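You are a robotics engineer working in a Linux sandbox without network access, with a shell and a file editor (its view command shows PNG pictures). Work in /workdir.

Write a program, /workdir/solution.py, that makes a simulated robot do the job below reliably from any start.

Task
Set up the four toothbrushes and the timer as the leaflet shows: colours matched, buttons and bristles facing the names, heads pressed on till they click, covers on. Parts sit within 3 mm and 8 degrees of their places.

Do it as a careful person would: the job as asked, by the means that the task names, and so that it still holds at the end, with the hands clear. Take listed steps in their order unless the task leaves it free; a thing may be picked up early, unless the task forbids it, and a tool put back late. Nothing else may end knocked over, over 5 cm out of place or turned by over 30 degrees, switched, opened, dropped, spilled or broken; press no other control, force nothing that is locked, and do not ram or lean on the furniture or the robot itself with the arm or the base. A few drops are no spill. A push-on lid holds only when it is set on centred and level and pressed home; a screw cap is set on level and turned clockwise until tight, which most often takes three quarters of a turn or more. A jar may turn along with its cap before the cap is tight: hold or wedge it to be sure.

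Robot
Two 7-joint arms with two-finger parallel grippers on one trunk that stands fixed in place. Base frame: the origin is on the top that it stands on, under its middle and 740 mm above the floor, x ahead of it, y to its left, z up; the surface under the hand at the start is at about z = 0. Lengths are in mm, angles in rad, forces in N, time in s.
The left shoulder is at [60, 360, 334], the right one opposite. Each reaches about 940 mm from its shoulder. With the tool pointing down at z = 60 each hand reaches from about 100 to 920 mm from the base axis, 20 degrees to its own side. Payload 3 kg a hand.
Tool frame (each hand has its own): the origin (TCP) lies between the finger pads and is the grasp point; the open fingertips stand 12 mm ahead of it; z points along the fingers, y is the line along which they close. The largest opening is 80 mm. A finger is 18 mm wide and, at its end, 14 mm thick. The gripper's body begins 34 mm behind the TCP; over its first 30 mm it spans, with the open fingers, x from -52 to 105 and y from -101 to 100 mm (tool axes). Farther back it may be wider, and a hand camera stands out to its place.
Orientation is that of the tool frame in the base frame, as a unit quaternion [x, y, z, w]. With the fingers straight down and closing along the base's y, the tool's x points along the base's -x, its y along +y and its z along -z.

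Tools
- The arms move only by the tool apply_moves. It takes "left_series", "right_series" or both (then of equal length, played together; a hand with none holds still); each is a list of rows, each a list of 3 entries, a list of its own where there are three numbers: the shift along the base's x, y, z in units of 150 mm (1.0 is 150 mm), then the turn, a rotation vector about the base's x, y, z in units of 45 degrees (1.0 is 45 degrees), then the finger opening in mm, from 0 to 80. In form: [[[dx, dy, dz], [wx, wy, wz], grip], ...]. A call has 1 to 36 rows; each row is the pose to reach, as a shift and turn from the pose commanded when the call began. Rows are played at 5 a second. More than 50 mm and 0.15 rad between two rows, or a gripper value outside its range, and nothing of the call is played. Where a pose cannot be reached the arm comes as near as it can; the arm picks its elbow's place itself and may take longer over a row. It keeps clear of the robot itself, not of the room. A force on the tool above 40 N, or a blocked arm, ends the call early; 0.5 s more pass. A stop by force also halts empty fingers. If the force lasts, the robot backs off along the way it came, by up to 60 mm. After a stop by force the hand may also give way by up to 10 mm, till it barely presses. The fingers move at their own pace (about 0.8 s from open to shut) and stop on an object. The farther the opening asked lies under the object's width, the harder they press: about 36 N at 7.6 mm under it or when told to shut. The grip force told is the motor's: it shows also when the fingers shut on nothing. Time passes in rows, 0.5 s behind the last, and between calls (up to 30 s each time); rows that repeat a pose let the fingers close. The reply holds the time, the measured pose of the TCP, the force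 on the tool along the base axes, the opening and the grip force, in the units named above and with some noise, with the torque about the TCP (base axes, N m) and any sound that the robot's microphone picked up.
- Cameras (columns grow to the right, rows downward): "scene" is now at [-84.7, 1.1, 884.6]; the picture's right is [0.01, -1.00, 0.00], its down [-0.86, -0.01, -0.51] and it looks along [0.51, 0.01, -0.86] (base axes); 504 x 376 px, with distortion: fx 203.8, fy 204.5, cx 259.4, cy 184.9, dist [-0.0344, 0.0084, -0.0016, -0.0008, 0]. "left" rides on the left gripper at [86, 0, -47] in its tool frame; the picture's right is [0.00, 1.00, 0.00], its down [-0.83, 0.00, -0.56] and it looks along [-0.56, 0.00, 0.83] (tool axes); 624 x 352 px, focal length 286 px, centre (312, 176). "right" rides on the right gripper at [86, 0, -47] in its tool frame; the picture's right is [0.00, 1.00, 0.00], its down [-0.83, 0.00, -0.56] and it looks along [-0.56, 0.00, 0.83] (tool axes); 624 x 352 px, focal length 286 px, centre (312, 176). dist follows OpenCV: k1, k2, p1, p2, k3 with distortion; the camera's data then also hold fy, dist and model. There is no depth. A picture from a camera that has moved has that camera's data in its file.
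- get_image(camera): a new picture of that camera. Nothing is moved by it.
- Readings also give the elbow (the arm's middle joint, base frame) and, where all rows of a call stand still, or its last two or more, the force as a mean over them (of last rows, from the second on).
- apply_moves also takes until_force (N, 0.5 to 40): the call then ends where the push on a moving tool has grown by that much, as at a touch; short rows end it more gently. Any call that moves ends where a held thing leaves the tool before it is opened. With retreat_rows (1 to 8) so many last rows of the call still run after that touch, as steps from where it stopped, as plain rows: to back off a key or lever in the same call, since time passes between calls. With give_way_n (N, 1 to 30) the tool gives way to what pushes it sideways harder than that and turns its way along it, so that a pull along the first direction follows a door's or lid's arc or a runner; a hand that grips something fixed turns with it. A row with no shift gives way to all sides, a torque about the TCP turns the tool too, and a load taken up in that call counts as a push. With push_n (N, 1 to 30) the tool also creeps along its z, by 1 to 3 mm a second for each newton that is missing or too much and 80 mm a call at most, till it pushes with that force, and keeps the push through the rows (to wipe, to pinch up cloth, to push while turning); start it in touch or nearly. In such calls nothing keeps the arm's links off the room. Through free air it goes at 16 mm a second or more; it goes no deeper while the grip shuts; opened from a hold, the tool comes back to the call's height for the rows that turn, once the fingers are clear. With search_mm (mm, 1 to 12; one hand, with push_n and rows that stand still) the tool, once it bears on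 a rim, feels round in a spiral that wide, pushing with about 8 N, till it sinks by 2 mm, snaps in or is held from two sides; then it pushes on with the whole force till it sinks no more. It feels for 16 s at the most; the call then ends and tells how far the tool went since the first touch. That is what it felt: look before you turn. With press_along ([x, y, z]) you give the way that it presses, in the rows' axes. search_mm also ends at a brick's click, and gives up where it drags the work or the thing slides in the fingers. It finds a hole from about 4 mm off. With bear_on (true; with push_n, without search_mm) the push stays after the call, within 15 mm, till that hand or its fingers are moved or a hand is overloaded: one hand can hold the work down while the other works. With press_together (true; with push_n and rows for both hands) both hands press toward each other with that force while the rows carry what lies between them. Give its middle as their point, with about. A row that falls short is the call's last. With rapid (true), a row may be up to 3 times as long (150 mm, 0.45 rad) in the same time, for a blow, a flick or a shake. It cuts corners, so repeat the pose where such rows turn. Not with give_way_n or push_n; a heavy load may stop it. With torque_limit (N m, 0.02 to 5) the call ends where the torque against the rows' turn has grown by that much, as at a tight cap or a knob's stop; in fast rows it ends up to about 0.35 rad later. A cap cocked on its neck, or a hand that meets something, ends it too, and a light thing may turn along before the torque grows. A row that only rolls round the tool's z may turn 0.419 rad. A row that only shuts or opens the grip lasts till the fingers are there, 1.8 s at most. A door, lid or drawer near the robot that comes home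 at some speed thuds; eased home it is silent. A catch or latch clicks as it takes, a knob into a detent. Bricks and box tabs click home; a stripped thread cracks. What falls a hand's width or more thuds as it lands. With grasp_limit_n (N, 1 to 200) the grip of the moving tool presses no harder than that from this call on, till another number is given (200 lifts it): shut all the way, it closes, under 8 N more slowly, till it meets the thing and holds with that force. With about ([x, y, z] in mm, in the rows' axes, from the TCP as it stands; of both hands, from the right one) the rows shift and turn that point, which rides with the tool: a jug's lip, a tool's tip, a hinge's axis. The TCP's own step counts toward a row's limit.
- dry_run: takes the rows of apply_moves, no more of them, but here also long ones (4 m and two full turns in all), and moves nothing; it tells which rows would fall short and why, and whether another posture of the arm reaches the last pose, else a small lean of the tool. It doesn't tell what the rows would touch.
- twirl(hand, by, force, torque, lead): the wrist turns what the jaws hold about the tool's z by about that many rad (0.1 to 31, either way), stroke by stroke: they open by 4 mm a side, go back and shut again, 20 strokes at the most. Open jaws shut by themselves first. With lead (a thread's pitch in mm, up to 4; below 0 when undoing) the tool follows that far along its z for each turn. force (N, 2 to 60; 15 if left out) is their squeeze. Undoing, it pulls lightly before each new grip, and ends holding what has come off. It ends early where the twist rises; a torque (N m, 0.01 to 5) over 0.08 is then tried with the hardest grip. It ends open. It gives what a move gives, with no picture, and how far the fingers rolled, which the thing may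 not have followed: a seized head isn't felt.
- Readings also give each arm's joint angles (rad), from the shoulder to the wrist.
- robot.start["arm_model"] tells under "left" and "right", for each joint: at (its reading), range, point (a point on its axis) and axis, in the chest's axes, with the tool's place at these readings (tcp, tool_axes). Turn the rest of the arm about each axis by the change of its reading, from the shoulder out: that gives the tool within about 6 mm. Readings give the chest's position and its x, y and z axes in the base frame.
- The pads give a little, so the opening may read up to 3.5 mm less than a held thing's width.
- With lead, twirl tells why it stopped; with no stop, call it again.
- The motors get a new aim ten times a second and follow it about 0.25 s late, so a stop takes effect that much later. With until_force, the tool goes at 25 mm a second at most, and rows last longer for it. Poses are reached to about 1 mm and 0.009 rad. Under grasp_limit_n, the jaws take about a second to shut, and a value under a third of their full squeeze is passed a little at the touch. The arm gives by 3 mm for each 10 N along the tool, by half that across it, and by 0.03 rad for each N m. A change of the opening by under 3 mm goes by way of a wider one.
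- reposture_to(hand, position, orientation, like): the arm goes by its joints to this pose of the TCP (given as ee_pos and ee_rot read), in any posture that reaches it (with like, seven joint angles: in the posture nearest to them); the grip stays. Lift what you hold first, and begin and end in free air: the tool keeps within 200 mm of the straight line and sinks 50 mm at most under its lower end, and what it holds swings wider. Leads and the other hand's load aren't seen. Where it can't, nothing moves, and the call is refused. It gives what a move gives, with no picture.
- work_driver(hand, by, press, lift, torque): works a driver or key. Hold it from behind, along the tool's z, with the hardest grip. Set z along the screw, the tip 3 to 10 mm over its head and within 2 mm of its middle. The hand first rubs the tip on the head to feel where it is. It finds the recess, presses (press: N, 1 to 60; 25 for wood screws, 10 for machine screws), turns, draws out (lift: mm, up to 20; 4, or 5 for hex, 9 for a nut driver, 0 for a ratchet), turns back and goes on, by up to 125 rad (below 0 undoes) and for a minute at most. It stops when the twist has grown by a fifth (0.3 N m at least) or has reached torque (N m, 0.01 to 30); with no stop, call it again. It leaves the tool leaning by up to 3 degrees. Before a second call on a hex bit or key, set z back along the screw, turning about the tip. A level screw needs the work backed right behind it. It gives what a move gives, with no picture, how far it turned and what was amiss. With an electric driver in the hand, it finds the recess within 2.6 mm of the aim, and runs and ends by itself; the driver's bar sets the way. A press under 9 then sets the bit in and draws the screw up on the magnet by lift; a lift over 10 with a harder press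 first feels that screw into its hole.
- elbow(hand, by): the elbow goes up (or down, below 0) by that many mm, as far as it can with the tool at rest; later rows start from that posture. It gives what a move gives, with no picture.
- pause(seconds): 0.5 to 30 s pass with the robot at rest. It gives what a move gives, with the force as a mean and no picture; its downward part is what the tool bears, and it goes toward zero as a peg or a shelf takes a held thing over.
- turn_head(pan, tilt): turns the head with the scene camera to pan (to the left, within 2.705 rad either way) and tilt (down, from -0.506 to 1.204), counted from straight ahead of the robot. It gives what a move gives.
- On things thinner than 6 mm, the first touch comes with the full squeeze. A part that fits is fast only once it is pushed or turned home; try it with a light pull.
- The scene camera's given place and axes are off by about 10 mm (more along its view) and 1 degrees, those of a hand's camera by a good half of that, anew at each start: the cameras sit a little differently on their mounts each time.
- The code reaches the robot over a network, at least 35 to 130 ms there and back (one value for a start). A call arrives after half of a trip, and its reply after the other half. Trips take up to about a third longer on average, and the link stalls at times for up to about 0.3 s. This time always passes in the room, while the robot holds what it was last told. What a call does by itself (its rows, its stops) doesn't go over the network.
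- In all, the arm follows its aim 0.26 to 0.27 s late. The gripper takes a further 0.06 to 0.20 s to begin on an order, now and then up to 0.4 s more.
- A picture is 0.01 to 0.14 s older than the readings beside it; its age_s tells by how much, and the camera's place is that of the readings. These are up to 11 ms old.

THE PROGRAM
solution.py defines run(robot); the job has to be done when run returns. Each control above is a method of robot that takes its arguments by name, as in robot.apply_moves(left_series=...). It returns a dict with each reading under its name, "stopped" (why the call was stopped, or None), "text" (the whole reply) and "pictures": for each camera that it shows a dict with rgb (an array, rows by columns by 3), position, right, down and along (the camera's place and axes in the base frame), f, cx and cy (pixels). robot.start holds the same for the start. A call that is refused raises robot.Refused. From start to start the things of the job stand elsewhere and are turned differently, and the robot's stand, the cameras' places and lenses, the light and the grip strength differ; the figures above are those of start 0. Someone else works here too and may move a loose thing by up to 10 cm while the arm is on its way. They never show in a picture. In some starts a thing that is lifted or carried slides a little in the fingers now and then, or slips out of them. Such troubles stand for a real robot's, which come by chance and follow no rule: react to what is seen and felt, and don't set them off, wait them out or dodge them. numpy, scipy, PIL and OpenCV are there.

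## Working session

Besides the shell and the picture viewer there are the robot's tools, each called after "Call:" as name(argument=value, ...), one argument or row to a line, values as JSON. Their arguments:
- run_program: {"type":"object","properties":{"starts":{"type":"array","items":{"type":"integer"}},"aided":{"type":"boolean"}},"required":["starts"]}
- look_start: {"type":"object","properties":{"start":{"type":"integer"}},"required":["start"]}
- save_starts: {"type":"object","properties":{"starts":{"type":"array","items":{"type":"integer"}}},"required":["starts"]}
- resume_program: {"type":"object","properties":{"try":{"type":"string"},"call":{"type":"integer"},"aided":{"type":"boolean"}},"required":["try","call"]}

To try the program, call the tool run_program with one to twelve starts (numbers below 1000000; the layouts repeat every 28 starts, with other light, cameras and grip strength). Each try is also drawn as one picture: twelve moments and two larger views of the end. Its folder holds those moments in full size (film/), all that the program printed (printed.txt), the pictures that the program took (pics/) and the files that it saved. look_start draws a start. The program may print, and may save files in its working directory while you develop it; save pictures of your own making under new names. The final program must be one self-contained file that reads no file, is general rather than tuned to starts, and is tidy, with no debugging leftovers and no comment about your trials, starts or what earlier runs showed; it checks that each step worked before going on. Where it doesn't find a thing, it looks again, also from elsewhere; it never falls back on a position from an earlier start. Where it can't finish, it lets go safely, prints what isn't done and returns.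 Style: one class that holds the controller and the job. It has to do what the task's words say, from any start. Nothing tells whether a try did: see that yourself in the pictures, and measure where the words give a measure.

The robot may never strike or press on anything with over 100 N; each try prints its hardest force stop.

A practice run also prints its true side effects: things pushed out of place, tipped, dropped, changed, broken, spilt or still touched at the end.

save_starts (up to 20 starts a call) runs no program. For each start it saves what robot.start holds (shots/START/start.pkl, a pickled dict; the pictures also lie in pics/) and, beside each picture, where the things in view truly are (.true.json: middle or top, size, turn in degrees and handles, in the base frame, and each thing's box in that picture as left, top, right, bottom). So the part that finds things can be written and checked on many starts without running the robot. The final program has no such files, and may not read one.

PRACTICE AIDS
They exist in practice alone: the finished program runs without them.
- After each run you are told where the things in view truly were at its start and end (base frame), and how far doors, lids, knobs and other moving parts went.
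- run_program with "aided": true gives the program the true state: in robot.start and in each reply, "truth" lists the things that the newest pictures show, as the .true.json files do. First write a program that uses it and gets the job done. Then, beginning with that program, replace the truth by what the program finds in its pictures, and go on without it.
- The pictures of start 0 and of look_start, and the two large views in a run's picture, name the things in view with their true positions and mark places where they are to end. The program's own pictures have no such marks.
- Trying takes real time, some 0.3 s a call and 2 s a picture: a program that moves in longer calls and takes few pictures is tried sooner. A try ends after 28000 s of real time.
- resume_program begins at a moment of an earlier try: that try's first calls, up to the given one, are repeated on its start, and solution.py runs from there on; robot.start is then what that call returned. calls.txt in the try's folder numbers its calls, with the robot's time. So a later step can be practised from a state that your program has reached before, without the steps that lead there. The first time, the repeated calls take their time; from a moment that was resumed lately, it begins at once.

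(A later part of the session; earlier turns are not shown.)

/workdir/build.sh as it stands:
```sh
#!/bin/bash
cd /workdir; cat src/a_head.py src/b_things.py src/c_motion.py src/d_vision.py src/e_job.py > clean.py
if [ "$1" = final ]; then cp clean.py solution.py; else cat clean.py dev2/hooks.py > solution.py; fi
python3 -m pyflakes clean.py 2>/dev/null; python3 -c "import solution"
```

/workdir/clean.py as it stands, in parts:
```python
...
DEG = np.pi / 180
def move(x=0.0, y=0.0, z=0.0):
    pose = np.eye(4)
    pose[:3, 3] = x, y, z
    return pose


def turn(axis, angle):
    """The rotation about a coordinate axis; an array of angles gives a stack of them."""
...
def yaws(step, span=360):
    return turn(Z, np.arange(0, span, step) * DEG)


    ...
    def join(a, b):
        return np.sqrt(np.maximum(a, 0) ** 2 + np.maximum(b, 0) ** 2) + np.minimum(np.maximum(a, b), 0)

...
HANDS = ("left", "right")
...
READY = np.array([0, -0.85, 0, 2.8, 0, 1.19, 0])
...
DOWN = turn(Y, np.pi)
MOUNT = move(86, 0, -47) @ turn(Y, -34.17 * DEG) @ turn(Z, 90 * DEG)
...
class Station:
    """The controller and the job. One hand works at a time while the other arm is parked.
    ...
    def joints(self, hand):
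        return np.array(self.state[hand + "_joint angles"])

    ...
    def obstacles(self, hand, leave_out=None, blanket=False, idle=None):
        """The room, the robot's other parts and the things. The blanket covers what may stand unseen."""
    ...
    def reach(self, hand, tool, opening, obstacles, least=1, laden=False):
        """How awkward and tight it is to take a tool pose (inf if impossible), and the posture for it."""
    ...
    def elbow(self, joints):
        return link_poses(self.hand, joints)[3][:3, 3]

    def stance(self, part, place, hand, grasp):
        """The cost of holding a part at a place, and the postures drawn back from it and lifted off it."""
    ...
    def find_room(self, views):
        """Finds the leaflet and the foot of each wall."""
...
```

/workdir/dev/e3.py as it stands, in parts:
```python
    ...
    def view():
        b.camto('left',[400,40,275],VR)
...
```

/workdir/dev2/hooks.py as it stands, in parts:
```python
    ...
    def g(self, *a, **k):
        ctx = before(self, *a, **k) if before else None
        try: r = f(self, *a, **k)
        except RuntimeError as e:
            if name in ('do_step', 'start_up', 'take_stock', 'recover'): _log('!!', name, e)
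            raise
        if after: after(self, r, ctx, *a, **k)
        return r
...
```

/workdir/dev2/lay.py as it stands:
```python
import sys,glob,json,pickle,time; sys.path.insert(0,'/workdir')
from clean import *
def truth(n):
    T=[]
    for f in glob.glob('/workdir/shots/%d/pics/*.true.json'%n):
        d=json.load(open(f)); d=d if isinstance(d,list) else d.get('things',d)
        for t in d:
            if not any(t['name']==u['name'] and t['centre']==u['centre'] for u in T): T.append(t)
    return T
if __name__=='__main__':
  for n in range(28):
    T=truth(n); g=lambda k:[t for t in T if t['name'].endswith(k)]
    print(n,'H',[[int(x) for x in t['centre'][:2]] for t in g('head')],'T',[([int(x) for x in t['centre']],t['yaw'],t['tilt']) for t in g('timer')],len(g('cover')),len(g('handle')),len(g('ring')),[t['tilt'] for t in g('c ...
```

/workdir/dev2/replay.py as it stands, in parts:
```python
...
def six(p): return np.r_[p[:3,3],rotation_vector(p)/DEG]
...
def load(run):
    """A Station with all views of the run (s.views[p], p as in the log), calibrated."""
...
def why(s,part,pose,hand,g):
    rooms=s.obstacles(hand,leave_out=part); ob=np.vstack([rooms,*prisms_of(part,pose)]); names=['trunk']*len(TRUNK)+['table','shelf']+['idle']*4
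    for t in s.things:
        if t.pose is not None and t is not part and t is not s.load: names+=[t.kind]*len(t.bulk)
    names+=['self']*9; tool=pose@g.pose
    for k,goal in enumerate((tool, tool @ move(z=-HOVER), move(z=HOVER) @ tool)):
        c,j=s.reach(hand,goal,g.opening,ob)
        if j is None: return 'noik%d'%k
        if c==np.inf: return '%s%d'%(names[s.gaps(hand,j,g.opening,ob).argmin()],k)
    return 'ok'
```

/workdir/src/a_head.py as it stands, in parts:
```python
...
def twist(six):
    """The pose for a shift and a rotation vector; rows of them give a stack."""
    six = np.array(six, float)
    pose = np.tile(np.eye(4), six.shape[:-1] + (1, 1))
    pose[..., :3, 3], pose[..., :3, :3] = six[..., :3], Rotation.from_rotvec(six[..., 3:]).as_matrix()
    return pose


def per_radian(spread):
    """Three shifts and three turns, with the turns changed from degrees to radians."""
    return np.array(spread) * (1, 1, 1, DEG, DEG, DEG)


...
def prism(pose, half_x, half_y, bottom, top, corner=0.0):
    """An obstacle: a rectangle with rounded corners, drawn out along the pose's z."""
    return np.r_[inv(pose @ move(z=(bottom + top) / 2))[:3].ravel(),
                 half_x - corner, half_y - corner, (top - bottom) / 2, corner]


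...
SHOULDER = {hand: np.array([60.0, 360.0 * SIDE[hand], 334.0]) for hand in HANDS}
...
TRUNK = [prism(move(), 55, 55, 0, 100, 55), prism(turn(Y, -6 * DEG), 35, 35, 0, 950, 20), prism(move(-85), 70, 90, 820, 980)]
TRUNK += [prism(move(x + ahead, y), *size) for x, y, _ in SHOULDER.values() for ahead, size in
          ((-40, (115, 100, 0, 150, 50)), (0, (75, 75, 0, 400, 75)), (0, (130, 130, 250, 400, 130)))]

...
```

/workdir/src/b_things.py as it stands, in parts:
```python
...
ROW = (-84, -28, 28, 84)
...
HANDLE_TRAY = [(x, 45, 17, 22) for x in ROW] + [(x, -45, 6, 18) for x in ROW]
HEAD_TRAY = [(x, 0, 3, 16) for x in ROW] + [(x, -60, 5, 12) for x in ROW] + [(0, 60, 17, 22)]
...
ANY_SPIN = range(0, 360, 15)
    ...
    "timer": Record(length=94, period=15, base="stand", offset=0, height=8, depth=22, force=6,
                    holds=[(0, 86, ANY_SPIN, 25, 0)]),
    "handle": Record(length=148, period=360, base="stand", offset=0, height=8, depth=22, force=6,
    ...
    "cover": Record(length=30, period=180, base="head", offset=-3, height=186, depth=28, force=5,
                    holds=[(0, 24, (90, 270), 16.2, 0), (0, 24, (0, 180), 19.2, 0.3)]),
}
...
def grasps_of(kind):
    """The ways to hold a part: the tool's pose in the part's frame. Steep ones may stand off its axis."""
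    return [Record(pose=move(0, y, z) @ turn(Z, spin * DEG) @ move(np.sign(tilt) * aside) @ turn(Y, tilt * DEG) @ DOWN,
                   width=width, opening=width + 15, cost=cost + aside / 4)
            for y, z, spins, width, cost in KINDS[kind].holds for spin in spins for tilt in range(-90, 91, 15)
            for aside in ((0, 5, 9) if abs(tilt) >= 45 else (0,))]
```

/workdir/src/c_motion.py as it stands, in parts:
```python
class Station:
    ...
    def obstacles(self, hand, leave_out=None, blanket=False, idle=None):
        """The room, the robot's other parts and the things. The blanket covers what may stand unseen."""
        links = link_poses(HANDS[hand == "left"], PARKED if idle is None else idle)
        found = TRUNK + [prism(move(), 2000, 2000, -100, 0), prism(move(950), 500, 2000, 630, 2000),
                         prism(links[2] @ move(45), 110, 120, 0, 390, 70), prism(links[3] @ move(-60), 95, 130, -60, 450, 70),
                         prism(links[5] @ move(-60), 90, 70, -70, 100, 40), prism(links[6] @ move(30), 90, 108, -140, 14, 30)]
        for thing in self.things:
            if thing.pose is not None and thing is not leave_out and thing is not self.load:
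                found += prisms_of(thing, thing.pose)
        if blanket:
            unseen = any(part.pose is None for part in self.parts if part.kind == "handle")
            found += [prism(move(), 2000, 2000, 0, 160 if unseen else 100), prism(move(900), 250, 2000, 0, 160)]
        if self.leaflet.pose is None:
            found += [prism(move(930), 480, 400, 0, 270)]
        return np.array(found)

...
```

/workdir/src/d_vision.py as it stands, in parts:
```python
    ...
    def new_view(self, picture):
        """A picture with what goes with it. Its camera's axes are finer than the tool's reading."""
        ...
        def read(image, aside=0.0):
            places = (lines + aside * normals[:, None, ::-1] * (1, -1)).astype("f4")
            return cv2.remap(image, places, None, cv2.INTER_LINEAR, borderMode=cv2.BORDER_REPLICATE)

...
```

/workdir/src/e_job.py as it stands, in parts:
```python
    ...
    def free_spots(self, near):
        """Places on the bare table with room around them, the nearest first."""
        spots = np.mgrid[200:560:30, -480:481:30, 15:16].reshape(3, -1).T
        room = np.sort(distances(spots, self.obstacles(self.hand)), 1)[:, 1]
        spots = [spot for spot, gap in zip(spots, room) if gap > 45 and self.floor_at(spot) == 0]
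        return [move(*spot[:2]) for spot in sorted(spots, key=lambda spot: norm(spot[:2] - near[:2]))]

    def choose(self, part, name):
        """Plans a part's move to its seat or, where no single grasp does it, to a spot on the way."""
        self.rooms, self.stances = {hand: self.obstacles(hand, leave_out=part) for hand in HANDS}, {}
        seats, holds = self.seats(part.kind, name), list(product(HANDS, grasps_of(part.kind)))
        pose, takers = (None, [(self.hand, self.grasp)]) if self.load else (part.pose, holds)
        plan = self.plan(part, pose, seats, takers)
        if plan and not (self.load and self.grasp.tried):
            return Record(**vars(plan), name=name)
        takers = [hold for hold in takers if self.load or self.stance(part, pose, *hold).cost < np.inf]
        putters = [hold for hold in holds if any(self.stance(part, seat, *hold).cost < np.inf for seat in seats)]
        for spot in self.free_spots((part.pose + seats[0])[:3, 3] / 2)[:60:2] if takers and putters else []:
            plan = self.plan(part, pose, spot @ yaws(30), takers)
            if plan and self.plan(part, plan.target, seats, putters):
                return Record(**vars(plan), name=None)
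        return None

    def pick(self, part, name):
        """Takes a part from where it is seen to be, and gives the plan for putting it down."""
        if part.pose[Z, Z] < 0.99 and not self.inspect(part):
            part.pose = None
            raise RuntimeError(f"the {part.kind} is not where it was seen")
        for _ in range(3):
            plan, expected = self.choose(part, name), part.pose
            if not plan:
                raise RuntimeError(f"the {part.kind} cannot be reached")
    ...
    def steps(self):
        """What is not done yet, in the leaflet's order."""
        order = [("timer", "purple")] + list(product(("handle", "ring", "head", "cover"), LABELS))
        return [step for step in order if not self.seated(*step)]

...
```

```bash
cd /workdir; cat > dev2/plans.py <<'E'
from lay import *
from replay import why,six
from collections import Counter
def build(n):
    T=truth(n); g=lambda k:[t for t in T if t['name'].endswith(k)]
    s=Station(Record(start={h+'_joint angles':READY for h in HANDS})); s.hand='left'
    P=lambda t,L:move(*t['centre'])@turn(Z,t['yaw']*DEG)@turn(X,t['tilt']*DEG)@move(z=-L/2)
    s.stand.pose=P(g('stand')[0],30)
    H=sorted(g('head'),key=lambda t:-t['centre'][1]); s.trays[1].pose=P(H[0],88)@move(84)
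    hs=g('handle'); s.trays[0].pose=move(*np.mean([t['centre'][:2] for t in hs],0))@turn(Z,hs[0]['yaw']*DEG)@move(0,-45)
    for tray,fx in zip(s.trays,(HANDLE_TRAY,HEAD_TRAY)): tray.bulk[5:]=[(move(x,y),r,r,0,h,r) for x,y,r,h in fx]
    K=lambda k:[p for p in s.parts if p.kind==k]
    for p in K('handle'): p.pose=P(g(p.colour+' toothbrush handle')[0],148)
    for p,x in zip(K('ring'),ROW): p.pose=s.trays[0].pose@move(x,-45,10)
    for p,x in zip(K('head'),ROW): p.pose=s.trays[1].pose@move(x,0,4)
    for p,t in zip(K('cover'),g('cover')): p.pose=P(t,30)
    if g('timer'): s.parts[0].pose=P(g('timer')[0],94)
    ys=[t['centre'][1] for t in T]; 
    s.walls[0].pose=move(y=max(575,s.trays[0].pose[1,3]+170)); s.walls[1].pose=move(y=min(-520,min(ys)-90,s.trays[1].pose[1,3]-170))@turn(Z,np.pi); s.walls[2].pose=move(700)@turn(Z,-np.pi/2)
    s.leaflet.pose=move(max([500]+[t['centre'][0]+(150 if 'stand' in t['name'] else 60) for t in T if abs(t['centre'][1])<240]))@turn(Z,-np.pi/2)
    return s
if __name__=='__main__':
  for n in map(int,sys.argv[1:]):
    s=build(n); out=[]; t0=time.time()
    for kind,name in s.steps():
        for k in range(3):
            parts=[p for p in s.parts if p.kind==kind and not p.seat and p.pose is not None and p.colour in(name,'white','aqua')]
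            if not parts: break
            part,plan=s.choose_among(parts,name)
            if not plan:
                part=parts[0]
                out.append('\n  FAIL %s %s %s'%(kind,name,six(part.pose)[:3].round())+str([Counter(why(s,part,pose,h,g) for g in grasps_of(kind) if (pose@g.pose)[Z,Z]<-.17).most_common(5) for pose in (part.pose,s.seats(kind,name)[0]) for h in HANDS]).replace("'",'').replace(' ','')+'\n'); part.pose,part.seat=s.seats(kind,name)[0],name; break
            s.hand=plan.hand; part.pose,part.seat=plan.target,plan.name; out.append(('%s%.0f'%(plan.hand[0],plan.cost))+('' if plan.name else '>'))
            if plan.name: break
        if name in('purple','orange'): out.append('|')
    print(n,' '.join(out),'%.0fs'%(time.time()-t0),flush=True)
E
python3 - <<'E'
f='src/e_job.py'; t=open(f).read()
a=t.index('    def choose(self'); b=t.index('    def pick(self')
t=t[:a]+'''    def plan_direct(self, part, name):
        """Plans a part's move to its seat in one grasp."""
        self.rooms, self.stances = {hand: self.obstacles(hand, leave_out=part) for hand in HANDS}, {}
        pose, holds = (None, [(self.hand, self.grasp)]) if self.load else (part.pose, product(HANDS, grasps_of(part.kind)))
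        plan = self.plan(part, pose, self.seats(part.kind, name), [hold for hold in holds if hold[1].seating])
        return plan and Record(**vars(plan), name=name)

    def plan_staged(self, part, name):
        """Plans a part's move to a free spot, from where another grasp gets it further: upright, or else lying."""
        self.rooms, self.stances = {hand: self.obstacles(hand, leave_out=part) for hand in HANDS}, {}
        seats, holds = self.seats(part.kind, name), list(product(HANDS, grasps_of(part.kind)))
        pose, takers = (None, [(self.hand, self.grasp)]) if self.load else (part.pose, holds)
        takers = [hold for hold in takers if self.load or self.stance(part, pose, *hold).cost < np.inf]
        putters = [hold for hold in holds if hold[1].seating and any(self.stance(part, seat, *hold).cost < np.inf for seat in seats)]
        spots = self.free_spots((part.pose + seats[0])[:3, 3] / 2)[:60:2] if takers and putters else []
        for spot in spots:
            plan = self.plan(part, pose, spot @ yaws(30), takers)
            if plan and self.plan(part, plan.target, seats, putters):
                return Record(**vars(plan), name=None)
        return None

    def choose_among(self, parts, name):
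        """Picks the part that is easiest to bring to the seat, and the plan for it."""
        for planner in (self.plan_direct, self.plan_staged):
            plans = [(part, plan) for part in parts for plan in [planner(part, name)] if plan]
            if plans:
                return min(plans, key=lambda option: option[1].cost)
        return None, None

'''+t[b:]
open(f,'w').write(t)
f='src/b_things.py'; t=open(f).read()
t=t.replace("holds=[(0, 86, ANY_SPIN, 25, 0)]","holds=[(0, 86, ANY_SPIN, 25, 0), (0, 55, ANY_SPIN, 24, 8), (0, 18, ANY_SPIN, 25, 8)]")
t=t.replace("cost=cost + aside / 4)","cost=cost + aside / 4, seating=cost < 10)")
open(f,'w').write(t)
E
./build.sh; cd dev2; (timeout 560 python3 plans.py $(seq 0 2 27) > /tmp/p0.txt 2>&1 &) ; timeout 560 python3 plans.py $(seq 1 2 27) > /tmp/p1.txt 2>&1; sleep 5; cat /tmp/p0.txt /tmp/p1.txt | cut -c1-420
```

```text
0 r1 | r7 r11 l5 l5 | r10 l5 l5 r4 | r2 l4 l3 l4 | r1 r1 r2 
  FAIL cover orange [ 286. -434.    0.][[(noik0,52),(trunk0,22),(tray0,10),(table0,6),(trunk2,2)],[(wall0,52),(noik0,19),(tray0,10),(table0,6),(trunk0,3)],[(ok,37),(wall0,13),(cover0,12),(wall1,12),(trunk1,7)],[(ok,41),(noik1,19),(trunk0,14),(cover0,6),(wall1,5)]]
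 | 19s
2 r5 | l5 l5 l4 l9 | r4 r4 r3 r3 | l3 l4 r5> l4 r12> r16 | r2 r5 
  FAIL cover green [ 258. -250.    0.][[(trunk0,26),(noik0,24),(tray0,15),(cover0,10),(table0,8)],[(noik0,24),(table0,18),(tray0,16),(trunk0,16),(cover0,11)],[(trunk0,39),(ok,18),(noik0,15),(cover0,12),(head0,3)],[(ok,29),(trunk0,21),(noik0,20),(cover0,12),(trunk1,7)]]
 | 29s
4 r5 | l6 l5 l5 r7 | r6 r4 r3 r2 | l4 l4 r2> l6 r5> r2 | r2 r2 r3 | 19s
6 l7 | l4 l4 l5 l5 | r5 r3 r3 l6 | l2 r2 l5 
  FAIL head orange [ 371. -427.    4.][[(noik0,46)],[(wall0,26),(noik0,20)],[(noik0,12),(idle1,12),(ok,7),(noik1,6),(trunk1,5)],[(trunk0,22),(noik0,16),(trunk1,4),(wall0,4)]]
 | r4 l9 l13 
  FAIL cover orange [ 202. -337.    0.][[(noik0,40),(trunk0,34),(head0,9),(table0,6),(cover0,3)],[(noik0,44),(table0,18),(wall0,15),(tray0,9),(trunk0,6)],[(trunk0,28),(ok,15),(cover0,15),(idle1,14),(noik0,12)],[(noik0,38),(trunk0,23),(cover0,15),(wall0,7),(ok,3)]]
 | 24s
8 l3 | l4 l4 l4 l5 | r10 r5 r4 l6 | l2 l2 l3 l4 | l2 r2 r2 r8 | 11s
10 r2 | l8 l5 l5 l5 | r7 r3 r2 r2 | l4> l3 l4 r12 
  FAIL head orange [ 355. -469.    4.][[(noik0,46)],[(wall0,26),(noik0,20)],[(ok,21),(noik0,12),(noik1,6),(trunk1,6),(wall1,1)],[(ok,31),(trunk1,11),(wall0,2),(trunk2,1),(wall2,1)]]
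 | l4 r5 r10> r3 
  FAIL cover orange [ 217. -330.    0.][[(noik0,45),(trunk0,29),(table0,9),(tray0,6),(cover0,3)],[(noik0,44),(tray0,20),(table0,18),(wall0,6),(trunk0,4)],[(ok,43),(noik0,18),(trunk1,9),(cover0,9),(noik1,6)],[(ok,52),(trunk1,12),(cover0,9),(noik0,6),(leaflet1,6)]]
 | 26s
12 r1 | r7 l10 l5 l5 | r10 r5 r4 r3 | r1 l4 l3 l4 | l3 l17 r10 
  FAIL cover orange [ 318. -150.    0.][[(tray0,30),(noik0,27),(cover0,16),(table0,11),(trunk0,5)],[(tray0,37),(table0,24),(noik0,22),(head0,5),(cover0,4)],[(ok,43),(wall1,13),(cover0,13),(wall0,12),(shelf1,6)],[(ok,38),(wall0,12),(wall1,12),(noik1,9),(cover0,9)]]
 | 16s
14 l2 | l5 l4 l4 l4 | r6 r4 r2 r2 | r2 l3 l4 
  FAIL head orange [ 355. -419.    4.][[(noik0,34),(trunk0,12)],[(noik0,22),(wall0,17),(tray0,6),(trunk0,1)],[(noik0,18),(ok,12),(trunk0,10),(trunk1,6)],[(noik0,18),(trunk0,15),(idle1,6),(ok,5),(wall1,2)]]
 | r2 l3 
  FAIL cover green [ 202. -455.    0.][[(noik0,76),(trunk0,16)],[(noik0,44),(wall0,32),(table0,7),(tray0,6),(trunk0,3)],[(ok,27),(noik0,19),(trunk0,16),(cover0,12),(trunk1,11)],[(trunk0,21),(ok,16),(trunk1,13),(cover0,12),(wall0,8)]]
 
  FAIL cover orange [ 197. -374.    0.][[(noik0,49),(trunk0,37),(cover0,3),(table0,3)],[(noik0,46),(wall0,22),(table0,14),(trunk0,5),(tray0,5)],[(trunk0,26),(ok,22),(noik0,21),(cover0,15),(trunk1,8)],[(trunk0,33),(noik0,18),(cover0,15),(ok,14),(idle1,6)]]
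 | 19s
16 l1 | l5 l4 l4 r9 | r10 l5 r4 r3 | r1 r1 r2 r2 | r1 l2 
  FAIL cover green [ 225. -291.    0.][[(noik0,39),(trunk0,34),(table0,6),(tray0,4),(head1,3)],[(noik0,40),(table0,22),(trunk0,11),(tray0,10),(wall0,4)],[(trunk0,22),(noik0,20),(ok,15),(trunk1,12),(cover0,12)],[(noik0,26),(ok,21),(noik1,12),(cover0,12),(trunk0,9)]]
 
  FAIL cover orange [ 268. -490.    0.][[(noik0,80),(trunk0,6),(table0,3),(cover0,3)],[(wall0,43),(noik0,23),(trunk0,11),(table0,9),(tray0,6)],[(noik0,44),(cover0,15),(trunk0,13),(ok,7),(trunk1,6)],[(trunk0,28),(noik0,17),(ok,16),(cover0,15),(idle1,10)]]
 | 21s
18 l12 | l6 l6 l5 l8 | r5 r3 l6 l2 | l4 l4 r11> l5 
  FAIL head orange [ 355. -469.    4.][[(noik0,46)],[(wall0,26),(noik0,20)],[(noik0,18),(trunk0,18),(ok,10)],[(noik0,26),(ok,18),(wall0,2)]]
 | l2 r11 
  FAIL cover green [ 205. -259.    0.][[(noik0,36),(trunk0,24),(head0,11),(timer0,7),(cover0,5)],[(noik0,42),(table0,16),(handle0,8),(tray0,7),(timer0,7)],[(trunk0,28),(noik0,24),(ok,21),(cover0,12),(head0,3)],[(noik0,48),(ok,23),(cover0,12),(wall0,4),(head0,3)]]
 | 23s
20 r2 | l6 l5 l5 l5 | r5 r4 r3 r2 | l4 l4 r3> l3 r11> r2 | r2 r8 
  FAIL cover green [ 434. -283.    4.][[(noik0,42),(tray0,16),(table0,14),(cover0,9),(head0,5)],[(table0,30),(tray0,29),(noik0,20),(wall0,11),(cover0,2)],[(ok,36),(trunk0,24),(cover0,12),(noik0,12),(idle1,3)],[(ok,30),(trunk0,26),(noik0,20),(cover0,12),(head0,3)]]
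 
  FAIL cover orange [ 212. -289.    0.][[(noik0,43),(trunk0,25),(head0,9),(table0,6),(cover0,6)],[(noik0,42),(table0,18),(trunk0,14),(cover0,12),(tray0,6)],[(trunk0,40),(noik0,18),(cover0,15),(ok,12),(trunk2,6)],[(trunk0,34),(ok,31),(cover0,15),(noik0,12)]]
 | 34s
22 l13 | l4 l9 l4 l13 | r18 l13 r6 r12 | l3 l3 l7 
  FAIL head orange [ 305. -369.    4.][[(trunk0,24),(noik0,20),(ok,2)],[(noik0,24),(ok,12),(tray0,6),(wall0,2),(wall1,2)],[(trunk0,23),(noik0,22),(wall2,1)],[(trunk0,28),(noik0,18)]]
 | r2 
  FAIL cover pink [ 364. -189.    4.][[(noik0,37),(tray0,31),(table0,10),(trunk0,8),(leaflet0,6)],[(tray0,36),(table0,30),(noik0,20),(leaflet0,6)],[(noik0,37),(ok,28),(cover0,15),(wall0,6),(trunk0,5)],[(ok,23),(trunk0,21),(noik0,15),(cover0,15),(wall1,6)]]
 
  FAIL cover green [ 272. -147.    0.][[(tray0,35),(noik0,24),(table0,20),(trunk0,13)],[(tray0,39),(table0,31),(noik0,22)],[(noik0,26),(trunk0,24),(ok,18),(cover0,12),(trunk1,6)],[(trunk0,36),(noik0,18),(ok,15),(cover0,12),(trunk1,7)]]
 
  FAIL cover orange [ 389. -321.    4.][[(noik0,45),(tray0,34),(trunk0,7),(table0,6)],[(tray0,38),(table0,27),(noik0,20),(wall0,6),(wall1,1)],[(trunk0,57),(noik0,22),(cover0,12),(wall2,1)],[(trunk0,46),(noik0,24),(cover0,15),(ok,7)]]
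 | 50s
24 l1 | l4 l5 l5 l6 | r8 r4 r4 r4 | l4 l5 r9 r8 | r1 l5 
  FAIL cover green [ 366. -432.    4.][[(noik0,77),(head0,15)],[(tray0,29),(wall0,23),(noik0,22),(table0,18)],[(ok,38),(noik0,19),(trunk0,13),(trunk1,9),(idle1,5)],[(ok,32),(noik0,25),(trunk0,15),(cover0,12),(wall1,3)]]
 
  FAIL cover orange [ 307. -498.    0.][[(noik0,89),(head0,1),(table0,1),(tray0,1)],[(wall0,45),(noik0,22),(tray0,10),(table0,9),(trunk0,6)],[(ok,37),(noik0,22),(trunk0,17),(trunk1,9),(idle1,4)],[(noik0,40),(ok,29),(cover0,15),(wall0,4),(trunk0,2)]]
 | 30s
1 
  FAIL timer purple [ 303. -344.   27.][[(trunk0,359),(noik0,265),(table0,56),(tray0,25),(head0,19)],[(noik0,454),(table0,188),(trunk0,60),(wall0,39),(stand0,13)],[(noik0,312),(ok,279),(stand0,252),(table0,235),(trunk0,215)],[(noik0,369),(stand0,309),(ok,284),(table0,221),(self0,188)]]
 | l4 l6 l5 l5 | r6 r2 r3 r3 | r4 r4 r4 
  FAIL head orange [ 321. -479.    4.][[(noik0,46)],[(wall0,24),(noik0,22)],[(ok,20),(trunk0,19),(leaflet1,4),(idle1,3)],[(noik0,20),(ok,18),(wall0,4),(leaflet1,4)]]
 | r5 
  FAIL cover pink [ 279. -473.    4.][[(noik0,78),(trunk0,6),(head0,4),(table0,3),(tray0,1)],[(wall0,43),(noik0,26),(trunk0,11),(table0,9),(tray0,3)],[(ok,34),(trunk0,21),(noik0,18),(head0,14),(trunk1,2)],[(ok,31),(trunk0,21),(head0,14),(noik0,12),(cover0,7)]]
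 
  FAIL cover green [ 190. -281.    0.][[(noik0,38),(trunk0,35),(head0,7),(ring0,4),(tray0,3)],[(noik0,46),(trunk0,12),(table0,9),(tray0,9),(head0,8)],[(ok,36),(trunk0,19),(noik0,16),(head0,14),(idle1,3)],[(ok,35),(noik0,23),(head0,14),(cover0,9),(trunk0,5)]]
 | 96s
3 | l8 l5 l5 l5 | r7 r4 r2 r2 | l4 l4 r5 r10> r2 | l2 r3 r3 
  FAIL cover orange [ 201. -371.    0.][[(noik0,44),(trunk0,33),(table0,8),(tray0,5),(cover0,2)],[(noik0,44),(tray0,17),(table0,15),(trunk0,10),(wall0,6)],[(ok,47),(noik0,18),(cover0,15),(trunk0,5),(noik1,4)],[(ok,49),(noik0,18),(trunk1,8),(trunk0,8),(noik1,6)]]
 | 18s
5 | r8 r11 r6 r9 | r17 l13 r6 r3 | l2 l2 l5> r2 r5> r1 | r9 l9 l10 
  FAIL cover orange [ 109. -137.    0.][[(trunk0,35),(noik0,23),(cover0,17),(table0,15),(handle0,2)],[(table0,24),(noik0,24),(trunk0,20),(cover0,10),(wall0,8)],[(ok,51),(noik0,20),(cover0,12),(trunk0,4),(trunk1,3)],[(ok,42),(trunk0,19),(noik0,18),(noik1,8),(cover0,4)]]
 | 19s
7 l1 | l5 l5 l4 l4 | r10 r5 r4 r3 | r1 r4 l4 l6 | r2 r2 
  FAIL cover green [ 315. -457.    0.][[(noik0,78),(tray0,7),(trunk0,4),(table0,3)],[(wall0,41),(noik0,20),(table0,15),(trunk0,9),(tray0,7)],[(ok,36),(noik0,18),(trunk1,12),(cover0,12),(trunk0,9)],[(ok,32),(noik0,18),(head0,17),(cover0,12),(noik1,6)]]
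 
  FAIL cover orange [ 212. -336.    0.][[(noik0,47),(trunk0,36),(table0,5),(cover0,3),(tray0,1)],[(noik0,47),(table0,20),(tray0,11),(wall0,9),(trunk0,3)],[(trunk0,25),(ok,23),(noik0,21),(cover0,15),(wall0,4)],[(ok,25),(trunk0,20),(cover0,15),(noik0,12),(wall1,7)]]
 | 17s
9 l2 | l5 l5 l5 l8 | r4 r3 l6 l2 | r2 l3 l4 r11> r12 | r1 r2 l4 l5 | 12s
11 l4 | l4 l4 l4 l5 | r10 l5 r4 r3 | l2 l3 l3> r2 l5> l5 | l1 r3 l7 
  FAIL cover orange [ 217. -347.    0.][[(noik0,41),(trunk0,35),(tray0,9),(table0,7)],[(noik0,46),(wall0,19),(table0,13),(tray0,8),(trunk0,3)],[(noik0,47),(ok,17),(cover0,15),(trunk1,6),(trunk0,5)],[(trunk0,37),(noik0,27),(cover0,15),(ok,11),(wall1,1)]]
 | 17s
13 r10 | l5 l5 l5 l9 | r4 r4 l6 l2 | r2 l3 l4 r11> l4 | r1 r2 r6 
  FAIL cover orange [ 222. -355.    0.][[(noik0,38),(trunk0,28),(cover0,9),(table0,6),(timer0,6)],[(noik0,42),(table0,21),(tray0,12),(trunk0,6),(handle0,4)],[(trunk0,34),(noik0,31),(cover0,15),(ok,10),(trunk2,2)],[(noik0,49),(trunk0,19),(cover0,15),(ok,7),(trunk1,2)]]
 | 17s
15 r3 | l5 l4 l5 l5 | r4 r3 l6 l2 | l3 l3 r11 
  FAIL head orange [ 357. -466.    4.][[(noik0,46)],[(wall0,26),(noik0,20)],[(noik0,15),(trunk0,11),(idle2,8),(idle1,6),(noik1,6)],[(trunk0,26),(ok,12),(noik0,8)]]
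 | r1 r13> r5 
  FAIL cover green [ 223. -440.    0.][[(noik0,51),(trunk0,28),(head0,7),(table0,6)],[(noik0,42),(wall0,38),(table0,9),(tray0,2),(trunk0,1)],[(ok,36),(trunk0,24),(cover0,12),(trunk1,9),(noik0,8)],[(noik0,25),(ok,23),(trunk0,19),(cover0,12),(wall0,5)]]
 
  FAIL cover orange [ 467. -368.    0.][[(noik0,76),(tray0,10),(table0,6)],[(tray0,33),(wall0,24),(noik0,20),(table0,15)],[(trunk0,38),(cover0,15),(noik0,14),(ok,9),(idle2,7)],[(noik0,32),(trunk0,28),(cover0,15),(ok,13),(wall2,2)]]
 | 35s
17 r1 | l5 l5 r7 r8 | r9 r5 r3 r3 | l4 l2 l4> r3 l6> r3 | l3 
  FAIL cover pink [ 376. -456.    0.][[(noik0,78),(cover0,7),(table0,3),(tray0,3),(head0,1)],[(wall0,44),(noik0,20),(table0,12),(tray0,12),(trunk1,2)],[(ok,34),(noik0,21),(cover0,15),(trunk0,14),(trunk1,3)],[(ok,32),(trunk0,27),(head0,14),(noik0,8),(wall0,6)]]
 
  FAIL cover green [ 208. -308.    0.][[(noik0,45),(trunk0,28),(cover0,11),(table0,6),(tray0,2)],[(noik0,42),(table0,18),(tray0,15),(trunk0,12),(wall0,5)],[(ok,27),(noik0,22),(trunk0,20),(cover0,12),(head0,3)],[(trunk0,34),(ok,33),(cover0,9),(trunk1,5),(noik0,3)]]
 
  FAIL cover orange [ 438. -355.    4.][[(noik0,60),(tray0,21),(table0,6),(cover0,3),(trunk1,2)],[(tray0,32),(wall0,20),(noik0,20),(table0,15),(leaflet0,4)],[(trunk0,30),(noik0,27),(ok,17),(cover0,15),(wall0,3)],[(ok,31),(trunk0,28),(cover0,15),(noik0,12),(trunk1,5)]]
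 | 47s
19 l2 | l4 l4 l5 l5 | r4 r2 l3 l3 | r2 l3 l4 
  FAIL head orange [ 355. -413.    4.][[(noik0,31),(trunk0,15)],[(noik0,22),(ok,10),(wall1,6),(tray0,6),(wall0,2)],[(trunk0,25),(noik0,15),(trunk2,6)],[(trunk0,31),(noik0,13),(trunk2,2)]]
 | r1 r1 r5> l4 
  FAIL cover orange [ 320. -542.    0.][[(noik0,92)],[(wall0,46),(noik0,15),(table0,12),(trunk0,9),(tray0,9)],[(trunk0,53),(noik0,15),(cover0,15),(ok,7),(trunk2,2)],[(noik0,36),(trunk0,35),(cover0,15),(ok,5),(wall0,1)]]
 | 30s
21 l1 | l4 l9 l4 l5 | l12 l9 l5 r4 | r1 r2 l3 l3 | r2 r2 r3 r3 | 15s
23 l1 | l4 l10 l4 l5 | l11 l4 l5 r5 | r2 r2 l3 r6 | r3 l7 l15 l16 | 17s
25 l2 | l5 l5 l4 l4 | r4 r3 r2 r2 | l4 r4 l4 r11> l2 | r2 
  FAIL cover pink [ 291. -551.    0.][[(noik0,92)],[(wall0,55),(noik0,16),(table0,11),(tray0,6),(trunk0,4)],[(ok,48),(cover0,11),(trunk0,10),(trunk1,8),(head0,7)],[(ok,38),(noik0,17),(cover0,11),(head0,9),(noik1,6)]]
 
  FAIL cover green [ 433. -456.    4.][[(noik0,92)],[(table0,28),(tray0,24),(noik0,20),(wall0,20)],[(ok,22),(wall0,12),(trunk0,12),(trunk1,12),(cover0,12)],[(noik0,24),(ok,20),(idle1,12),(cover0,12),(head0,11)]]
 
  FAIL cover orange [ 420. -284.    4.][[(noik0,44),(tray0,18),(table0,12),(cover0,9),(trunk0,8)],[(table0,32),(tray0,25),(noik0,15),(wall0,11),(leaflet0,9)],[(noik0,21),(trunk0,20),(ok,20),(cover0,15),(trunk1,12)],[(noik0,24),(trunk0,19),(ok,19),(cover0,15),(trunk1,8)]]
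 | 44s
27 r2 | l5 l4 l5 l5 | r8 r4 r2 r3 | r2 l3 l4 r4 | l2 r5 r16 
  FAIL cover orange [ 253. -501.    0.][[(noik0,82),(trunk0,8),(table0,2)],[(wall0,50),(noik0,20),(table0,12),(tray0,6),(trunk0,4)],[(ok,38),(trunk0,17),(cover0,15),(idle1,8),(noik1,6)],[(noik0,27),(ok,26),(trunk0,15),(cover0,15),(leaflet1,6)]]
 | 24sTraceback (most recent call last):
  File "<string>", line 1, in <module>
    import solution
  File "/workdir/solution.py", line 1221, in <module>
    _wrap('choose', lambda s, r, c, part, name: _log('  plan', r and (r.hand, r.name, round(r.cost, 1), _six(r.grasp.pose @ DOWN)), '%.1fs' % (_time.time() - c)), lambda *a: _time.time())
    ~~~~~^^^^^^^^^^^^^^^^^^^^^^^^^^^^^^^^^^^^^^^^^^^^^^^^^^^^^^^^^^^^^^^^^^^^^^^^^^^^^^^^^^^^^^^^^^^^^^^^^^^^^^^^^^^^^^^^^^^^^^^^^^^^^^^^^^^^^^^^^^^^^^^^^^^^^^^^^^^^^^^^^^^^^^^^^^^^^^^^^^
  File "/workdir/solution.py", line 1185, in _wrap
    f = getattr(Station, name)
AttributeError: type object 'Station' has no attribute 'choose'
```

```bash
cd /workdir; sed -i "s/^_wrap('choose', .*/_wrap('choose_among', lambda s, r, c, parts, name: _log('  plan', r[1] and (r[1].hand, r[1].name, round(r[1].cost, 1), _six(r[1].grasp.pose @ DOWN)), '%.1fs' % (_time.time() - c)), lambda *a: _time.time())/" dev2/hooks.py; cd dev2; cat > t4.py <<'E'
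from plans import *
s=build(20)
for p in s.parts:
    if p.kind=='head': p.pose=None
part=[p for p in s.parts if p.kind=='cover' and norm(p.pose[:2,3]-(434,-283))<5][0]
print(six(part.pose),[six(w.pose)[:2] for w in s.walls])
for g in grasps_of('cover'):
    t=part.pose@g.pose
    if t[Z,Z]<-.8: print(six(g.pose@DOWN)[3:].round(),why(s,part,part.pose,'right',g),round(s.reach('right',t,g.opening,s.obstacles('right',leave_out=part))[0],1),end=' | ')
E
python3 t4.py
```

```text
[ 434. -283.    4.   -0.   -0. -111.] [array([  0., 575.]), array([   0., -657.]), array([700.,   0.])]
[ 24. -24.  88.] noik0 inf | [ 12. -12.  89.] tray0 inf | [ 0. -0. 90.] tray0 inf | [-12.  12.  89.] tray0 inf | [-24.  24.  88.] tray0 inf | [-24. -24. -88.] tray0 inf | [-12. -12. -89.] tray0 inf | [ -0.  -0. -90.] timer0 inf | [ 12.  12. -89.] tray0 inf | [ 24.  24. -88.] noik0 inf | [  0. -30.   0.] tray0 inf | [  0. -15.   0.] tray0 inf | [ 0. -0.  0.] tray0 inf | [ 0. 15.  0.] timer0 inf | [ 0. 30.  0.] timer0 inf | [ 47.  -0. 174.] timer0 inf | [ 23.  -0. 178.] timer0 inf | [  0.  -0. 180.] tray0 inf | [-23.   0. 178.] tray0 inf | [-47.   0. 174.] tray0 inf | 
```

```bash
cd /workdir; python3 - <<'E'
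f='src/a_head.py'; t=open(f).read()
t=t.replace("""TRUNK += [prism(move(x + ahead, y), *size) for x, y, _ in SHOULDER.values() for ahead, size in
          ((-40, (115, 100, 0, 150, 50)), (0, (75, 75, 0, 400, 75)), (0, (130, 130, 250, 400, 130)))]""",
"""TRUNK += [prism(move(x + ahead, y), *size) for x, y, _ in SHOULDER.values()
          for ahead, size in ((-40, (115, 98, 0, 145, 70)), (0, (66, 66, 0, 400, 66)))]""")
open(f,'w').write(t)
f='src/c_motion.py'; t=open(f).read()
t=t.replace("prism(move(950), 500, 2000, 630, 2000),\n","prism(move(950), 500, 2000, 630, 2000),\n                         prism(links[0], 64, 134, -85, 64, 15),\n")
open(f,'w').write(t)
f='src/b_things.py'; t=open(f).read()
t=t.replace("holds=[(0, 24, (90, 270), 16.2, 0), (0, 24, (0, 180), 19.2, 0.3)]","holds=[(0, z, (spin, spin + 180), width, (z - 24) / 4) for z in (24, 32) for spin, width in ((90, 16.2), (0, 19.2))]")
t=t.replace("opening=width + 15","opening=width + 11")
open(f,'w').write(t)
f='dev2/replay.py'; t=open(f).read()
t=t.replace("['trunk']*len(TRUNK)+['table','shelf']+['idle']*4","['foot','mast','cam','base','col','base','col']+['table','shelf']+['should']+['idle']*4")
open(f,'w').write(t)
f='dev2/plans.py'; t=open(f).read()
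t=t.replace("min(-520,min(ys)-90,s.trays[1].pose[1,3]-170)","min(-600,min(ys)-110,s.trays[1].pose[1,3]-250)")
t=t.replace("""str([Counter(why(s,part,pose,h,g) for g in grasps_of(kind) if (pose@g.pose)[Z,Z]<-.17).most_common(5) for pose in (part.pose,s.seats(kind,name)[0]) for h in HANDS]).replace("'",'').replace(' ','')""","""' / '.join(','.join('%s:%d'%x for x in Counter(why(s,part,pose,h,g) for g in grasps_of(kind) if (pose@g.pose)[Z,Z]<-.8).most_common(3)) for pose in (part.pose,s.seats(kind,name)[0]) for h in HANDS)""")
t=t.replace("out.append(('%s%.0f'%(plan.hand[0],plan.cost))+('' if plan.name else '>'))","out+=[kind[:2]+('%s%.0f'%(plan.hand[0],plan.cost))+('' if plan.name else '>')]*int(plan.cost>11 or not plan.name)").replace("        if name in('purple','orange'): out.append('|')\n","")
t=t.replace("@turn(X,t['tilt']*DEG)@","@turn(X,t['tilt']*DEG)@").replace("    ys=[","    if n==1: s.parts[0].pose=twist(per_radian([221.4,-305.3,33.3,95.6,56.1,47.7]))\n    ys=[")
open(f,'w').write(t)
E
cat > pl <<'E'
#!/bin/bash
cd /workdir/dev2; a=(); b=(); k=0; for n in "$@"; do if ((k++%2)); then a+=($n); else b+=($n); fi; done
timeout 570 python3 plans.py "${a[@]}" > /tmp/p0.txt 2>&1 & timeout 570 python3 plans.py "${b[@]}" > /tmp/p1.txt 2>&1; wait; cat /tmp/p1.txt /tmp/p0.txt | grep -v '^ *[0-9]*s$' | cut -c1-260
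E
chmod +x pl; ./build.sh; ./pl $(seq 0 27)
```

```text
0  19s
2 her5> her12> her16 27s
4 her5> 23s
6 
  FAIL cover orange [ 202. -337.    0.]should0:24,base0:10,tray0:2 / noik0:40 / ok:23,mast1:5,idle1:4 / noik0:16,ok:11,mast1:4
8  10s
10 her11 cor17 
  FAIL cover orange [ 217. -330.    0.]should0:20,base0:8,noik0:6 / noik0:36,wall0:4 / ok:38,wall1:2 / ok:38,mast1:2
12 
  FAIL cover orange [ 318. -150.    0.]tray0:24,cover0:12,mast0:4 / tray0:33,noik0:6,mast0:1 / ok:38,wall1:2 / ok:40
14 
  FAIL cover green [ 202. -455.    0.]noik0:32,base0:4,col0:4 / noik0:36,wall0:4 / ok:29,noik1:3,mast1:3 / ok:38,cover0:2
 
  FAIL cover orange [ 197. -374.    0.]should0:18,noik0:8,col0:8 / noik0:40 / ok:25,mast0:6,mast1:5 / ok:34,mast1:4,mast0:2
16 
  FAIL cover orange [ 268. -490.    0.]noik0:38,should0:1,head0:1 / wall0:23,noik0:16,noik1:1 / noik0:16,ok:10,wall0:8 / ok:26,idle1:8,mast0:4
18 her12> 
  FAIL cover green [ 205. -259.    0.]head0:22,should0:8,cover0:4 / noik0:36,ring0:2,head0:2 / ok:26,should0:8,idle1:4 / noik0:24,ok:10,wall0:4
20 her11> 
  FAIL cover orange [ 212. -289.    0.]should0:19,cover0:12,base0:4 / noik0:36,stand0:2,cover1:2 / ok:22,mast0:8,wall1:8 / ok:30,mast0:10
22 til11 hal14 
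  FAIL head orange [ 305. -369.    4.]should0:4,ok:4,noik0:2 / noik0:6,wall0:2,ok:2 / noik0:4,mast0:3,wall0:2 / mast0:8,should0:2
 cor17> 20s
24 cor26> 24s
26 hal11 
  FAIL handle pink [407. 534.   4.]wall0:194,handle0:18,noik0:11 / noik0:240 / noik0:93,self0:53,ok:49 / ok:89,self0:72,handle0:32
 ril11 45s
1 
  FAIL timer purple [ 221. -305.   33.]head0:74,noik0:42,tray0:6 / head0:66,wall0:26,noik0:20 / self0:191,ok:108,stand0:22 / self0:188,ok:99,noik0:34
 
  FAIL cover green [ 190. -281.    0.]should0:30,base0:6,head0:4 / noik0:39,wall0:1 / ok:34,mast0:2,idle1:2 / ok:30,noik0:4,wall0:4
3 her11> 
  FAIL cover orange [ 201. -371.    0.]should0:20,noik0:10,col0:6 / noik0:40 / ok:30,wall1:8,mast1:2 / ok:38,mast0:2
5 har11 
  FAIL cover orange [ 109. -137.    0.]cover0:20,should0:8,mast0:8 / noik0:23,cover0:7,handle0:6 / ok:30,wall0:6,noik0:4 / ok:36,idle1:2,mast0:2
7 col19 11s
9 her12> 14s
11 hel4> hel6> col15 13s
13 her11> col13> 20s
15 her13 cor13 cor8> 17s
17 hel4> hel6> 
  FAIL cover orange [ 208. -308.    0.]should0:24,base0:8,cover0:4 / noik0:36,wall0:4 / noik0:15,ok:12,wall0:9 / ok:20,mast1:8,should0:8
19 her11> her26 
  FAIL cover orange [ 320. -542.    0.]noik0:40 / wall0:28,noik1:5,noik0:4 / should0:34,ok:6 / noik0:32,ok:6,wall0:2
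21 ril11 10s
23 ril11 14s
25 her11> 21s
27 cor15> 23s
```

```bash
cd /workdir/dev2; cat > t4.py <<'E'
from plans import *
for n,xy in((6,(202,-337)),(14,(197,-374))):
  s=build(n)
  part=[p for p in s.parts if p.kind=='cover' and norm(p.pose[:2,3]-xy)<5][0]
  for p in s.parts:
    if p is not part: p.pose=None
  print(six(part.pose),[six(w.pose)[:2] for w in s.walls])
  for g in grasps_of('cover'):
    t=part.pose@g.pose
    if -.8<t[Z,Z]<-.2 and t[X,Z]<0 and t[Z,X]>0 and g.pose[Z,3]>30 and norm(g.pose[:2,3])<1:
        c,j=s.reach('right',t,g.opening,s.obstacles('right',leave_out=part)); print(t[:3,Z].round(1),why(s,part,part.pose,'right',g),j,None if j is None else s.elbow(j).round() if setattr(s,'hand','right') is None else 0)
E
python3 t4.py; python3 -c "
import pickle;s=pickle.load(open('../shots/0/start.pkl','rb'));print([j['range'] for j in s['arm_model']['right']['joints']] if 'joints' in s['arm_model']['right'] else s['arm_model']['right'])" | cut -c1-400
```

```text
[ 202. -337.    0.   -0.   -0. -120.] [array([  0., 575.]), array([   0., -600.]), array([700.,   0.])]
[-0.6  0.4 -0.7] ok [ 1.29  0.62 -1.08  2.89  1.06  1.19 -0.45] [ 190. -173.  568.]
[-0.7  0.4 -0.5] tray0 [-0.25  0.37  0.07  2.8   0.33  1.01  0.02] [ 248. -402.  598.]
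[-0.8  0.5 -0.3] tray0 [-0.29  0.56  0.06  2.63  0.28  1.26  0.02] [ 289. -423.  558.]
[-0.4 -0.6 -0.7] wall2 [-0.89  0.61  1.09  2.92 -1.14  1.21  0.41] [ 250. -479.  571.]
[-0.4 -0.7 -0.5] ok [ 0.36  0.38  0.18  2.82 -0.56  1.04  0.09] [ 234. -279.  598.]
[-0.5 -0.8 -0.3] table0 [ 0.68  0.55 -0.03  2.66 -0.4   1.24  0.02] [ 245. -213.  559.]
[ 197. -374.    0.    0.    0.  -18.] [array([  0., 575.]), array([   0., -600.]), array([700.,   0.])]
[-0.2 -0.7 -0.7] noik0 None None
[-0.3 -0.8 -0.5] base0 [-0.39  0.53  0.75  2.88 -1.08  1.28  0.33] [ 278. -389.  576.]
[-0.3 -0.9 -0.3] base0 [ 0.67  0.54 -0.02  2.77 -0.63  1.17  0.09] [ 243. -216.  563.]
[-0.7  0.2 -0.7] ok [ 1.24  0.64 -1.06  2.88  0.91  1.1  -0.57] [ 201. -175.  564.]
[-0.8  0.3 -0.5] tray0 [-0.26  0.38  0.04  2.77  0.09  1.03  0.02] [ 248. -406.  597.]
[-0.9  0.3 -0.3] tray0 [-0.26  0.57  0.03  2.6   0.08  1.29  0.02] [ 292. -419.  556.]
{'at': [0.32655, 0.27471, 0.09372, 1.74271, -0.0281, 1.12521, 0.42935], 'range': [[-2.86234, 2.86234], [-1.72788, 1.72788], [-2.86234, 2.86234], [0.10472, 3.03687], [-2.86234, 2.86234], [-0.57596, 3.12414], [-3.64774, 2.07694]], 'point': [[60.0, -360.0, 0.0], [60.0, -360.0, 0.0], [141.2, -332.5, 304.2], [213.6, -299.8, 281.9], [562.0, -143.0, 191.0], [562.0, -143.0, 191.0], [642.1, -106.4, 84.0]],
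```

```bash
cd /workdir/dev2; cat > walls.py <<'E'
from lay import *
from PIL import Image
out={}
for n in list(range(30))+[56,57]:
    st=pickle.load(open('/workdir/shots/%d/start.pkl'%n,'rb')); p=st['pictures']['scene']; s=Station(Record(start=st)); s.hand='left'
    K=np.array([[p['f'],0,p['cx']],[0,p.get('fy',p['f']),p['cy']],[0,0,1]]); K2=K.copy(); K2[1,1]=K2[0,0]
    rgb=cv2.undistort(np.ascontiguousarray(p['rgb']),K,np.array(p.get('dist',[0]*5),float),None,K2)
    v=s.new_view(dict(p,rgb=rgb)); C=move(*p['position']); C[:3,:3]=np.c_[p['right'],p['down'],p['along']]; v.tool=C@inv(MOUNT); s.slants=[np.zeros(3)]
    s.render=lambda view,things:(np.zeros(view.image.shape[:2],'u1'),[])
    s.find_room([v]); out[n]=[w.pose for w in s.walls]+[s.leaflet.pose]
    print(n,int(s.walls[0].pose[1,3]),int(s.walls[1].pose[1,3]),int(s.walls[2].pose[0,3]),None if s.leaflet.pose is None else s.leaflet.pose[:2,3].round(),end=' | ')
pickle.dump(out,open('walls.pkl','wb'))
E
python3 walls.py
```

```text
0 670 -615 720 [478.  -8.] | 1 580 -750 710 [ 463. -112.] | 2 575 -520 675 [539. -32.] | 3 555 -730 725 [495. -28.] | 4 570 -745 675 [ 544. -127.] | 5 685 -635 715 [457.   8.] | 6 610 -680 650 [506.   1.] | 7 660 -615 640 [494. 130.] | 8 655 -620 645 [511.  82.] | 9 590 -725 685 [531. -42.] | 10 545 -740 660 [489. -76.] | 11 645 -655 755 [536. -31.] | 12 655 -640 645 [490.  20.] | 13 570 -710 640 [518. -45.] | 14 620 -705 660 [518. -24.] | 15 585 -715 640 [493. -56.] | 16 710 -575 665 [513.  73.] | 17 670 -625 645 [503.  80.] | 18 585 -735 695 [556. -12.] | 19 560 -520 665 [514. -73.] | 20 545 -785 670 [532. -58.] | 21 760 -535 670 [541.  93.] | 22 680 -620 700 [445. -15.] | 23 790 -510 660 [546. 153.] | 24 620 -695 670 [441. -73.] | 25 555 -725 645 [507. -86.] | 26 815 -530 680 [559.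 127.] | 27 640 -680 670 [532.  78.] | 28 675 -600 705 [457.   1.] | 29 565 -735 670 [ 456. -113.] | 56 675 -655 790 [519. -25.] | 57 585 -725 670 [441. -99.] | 
```

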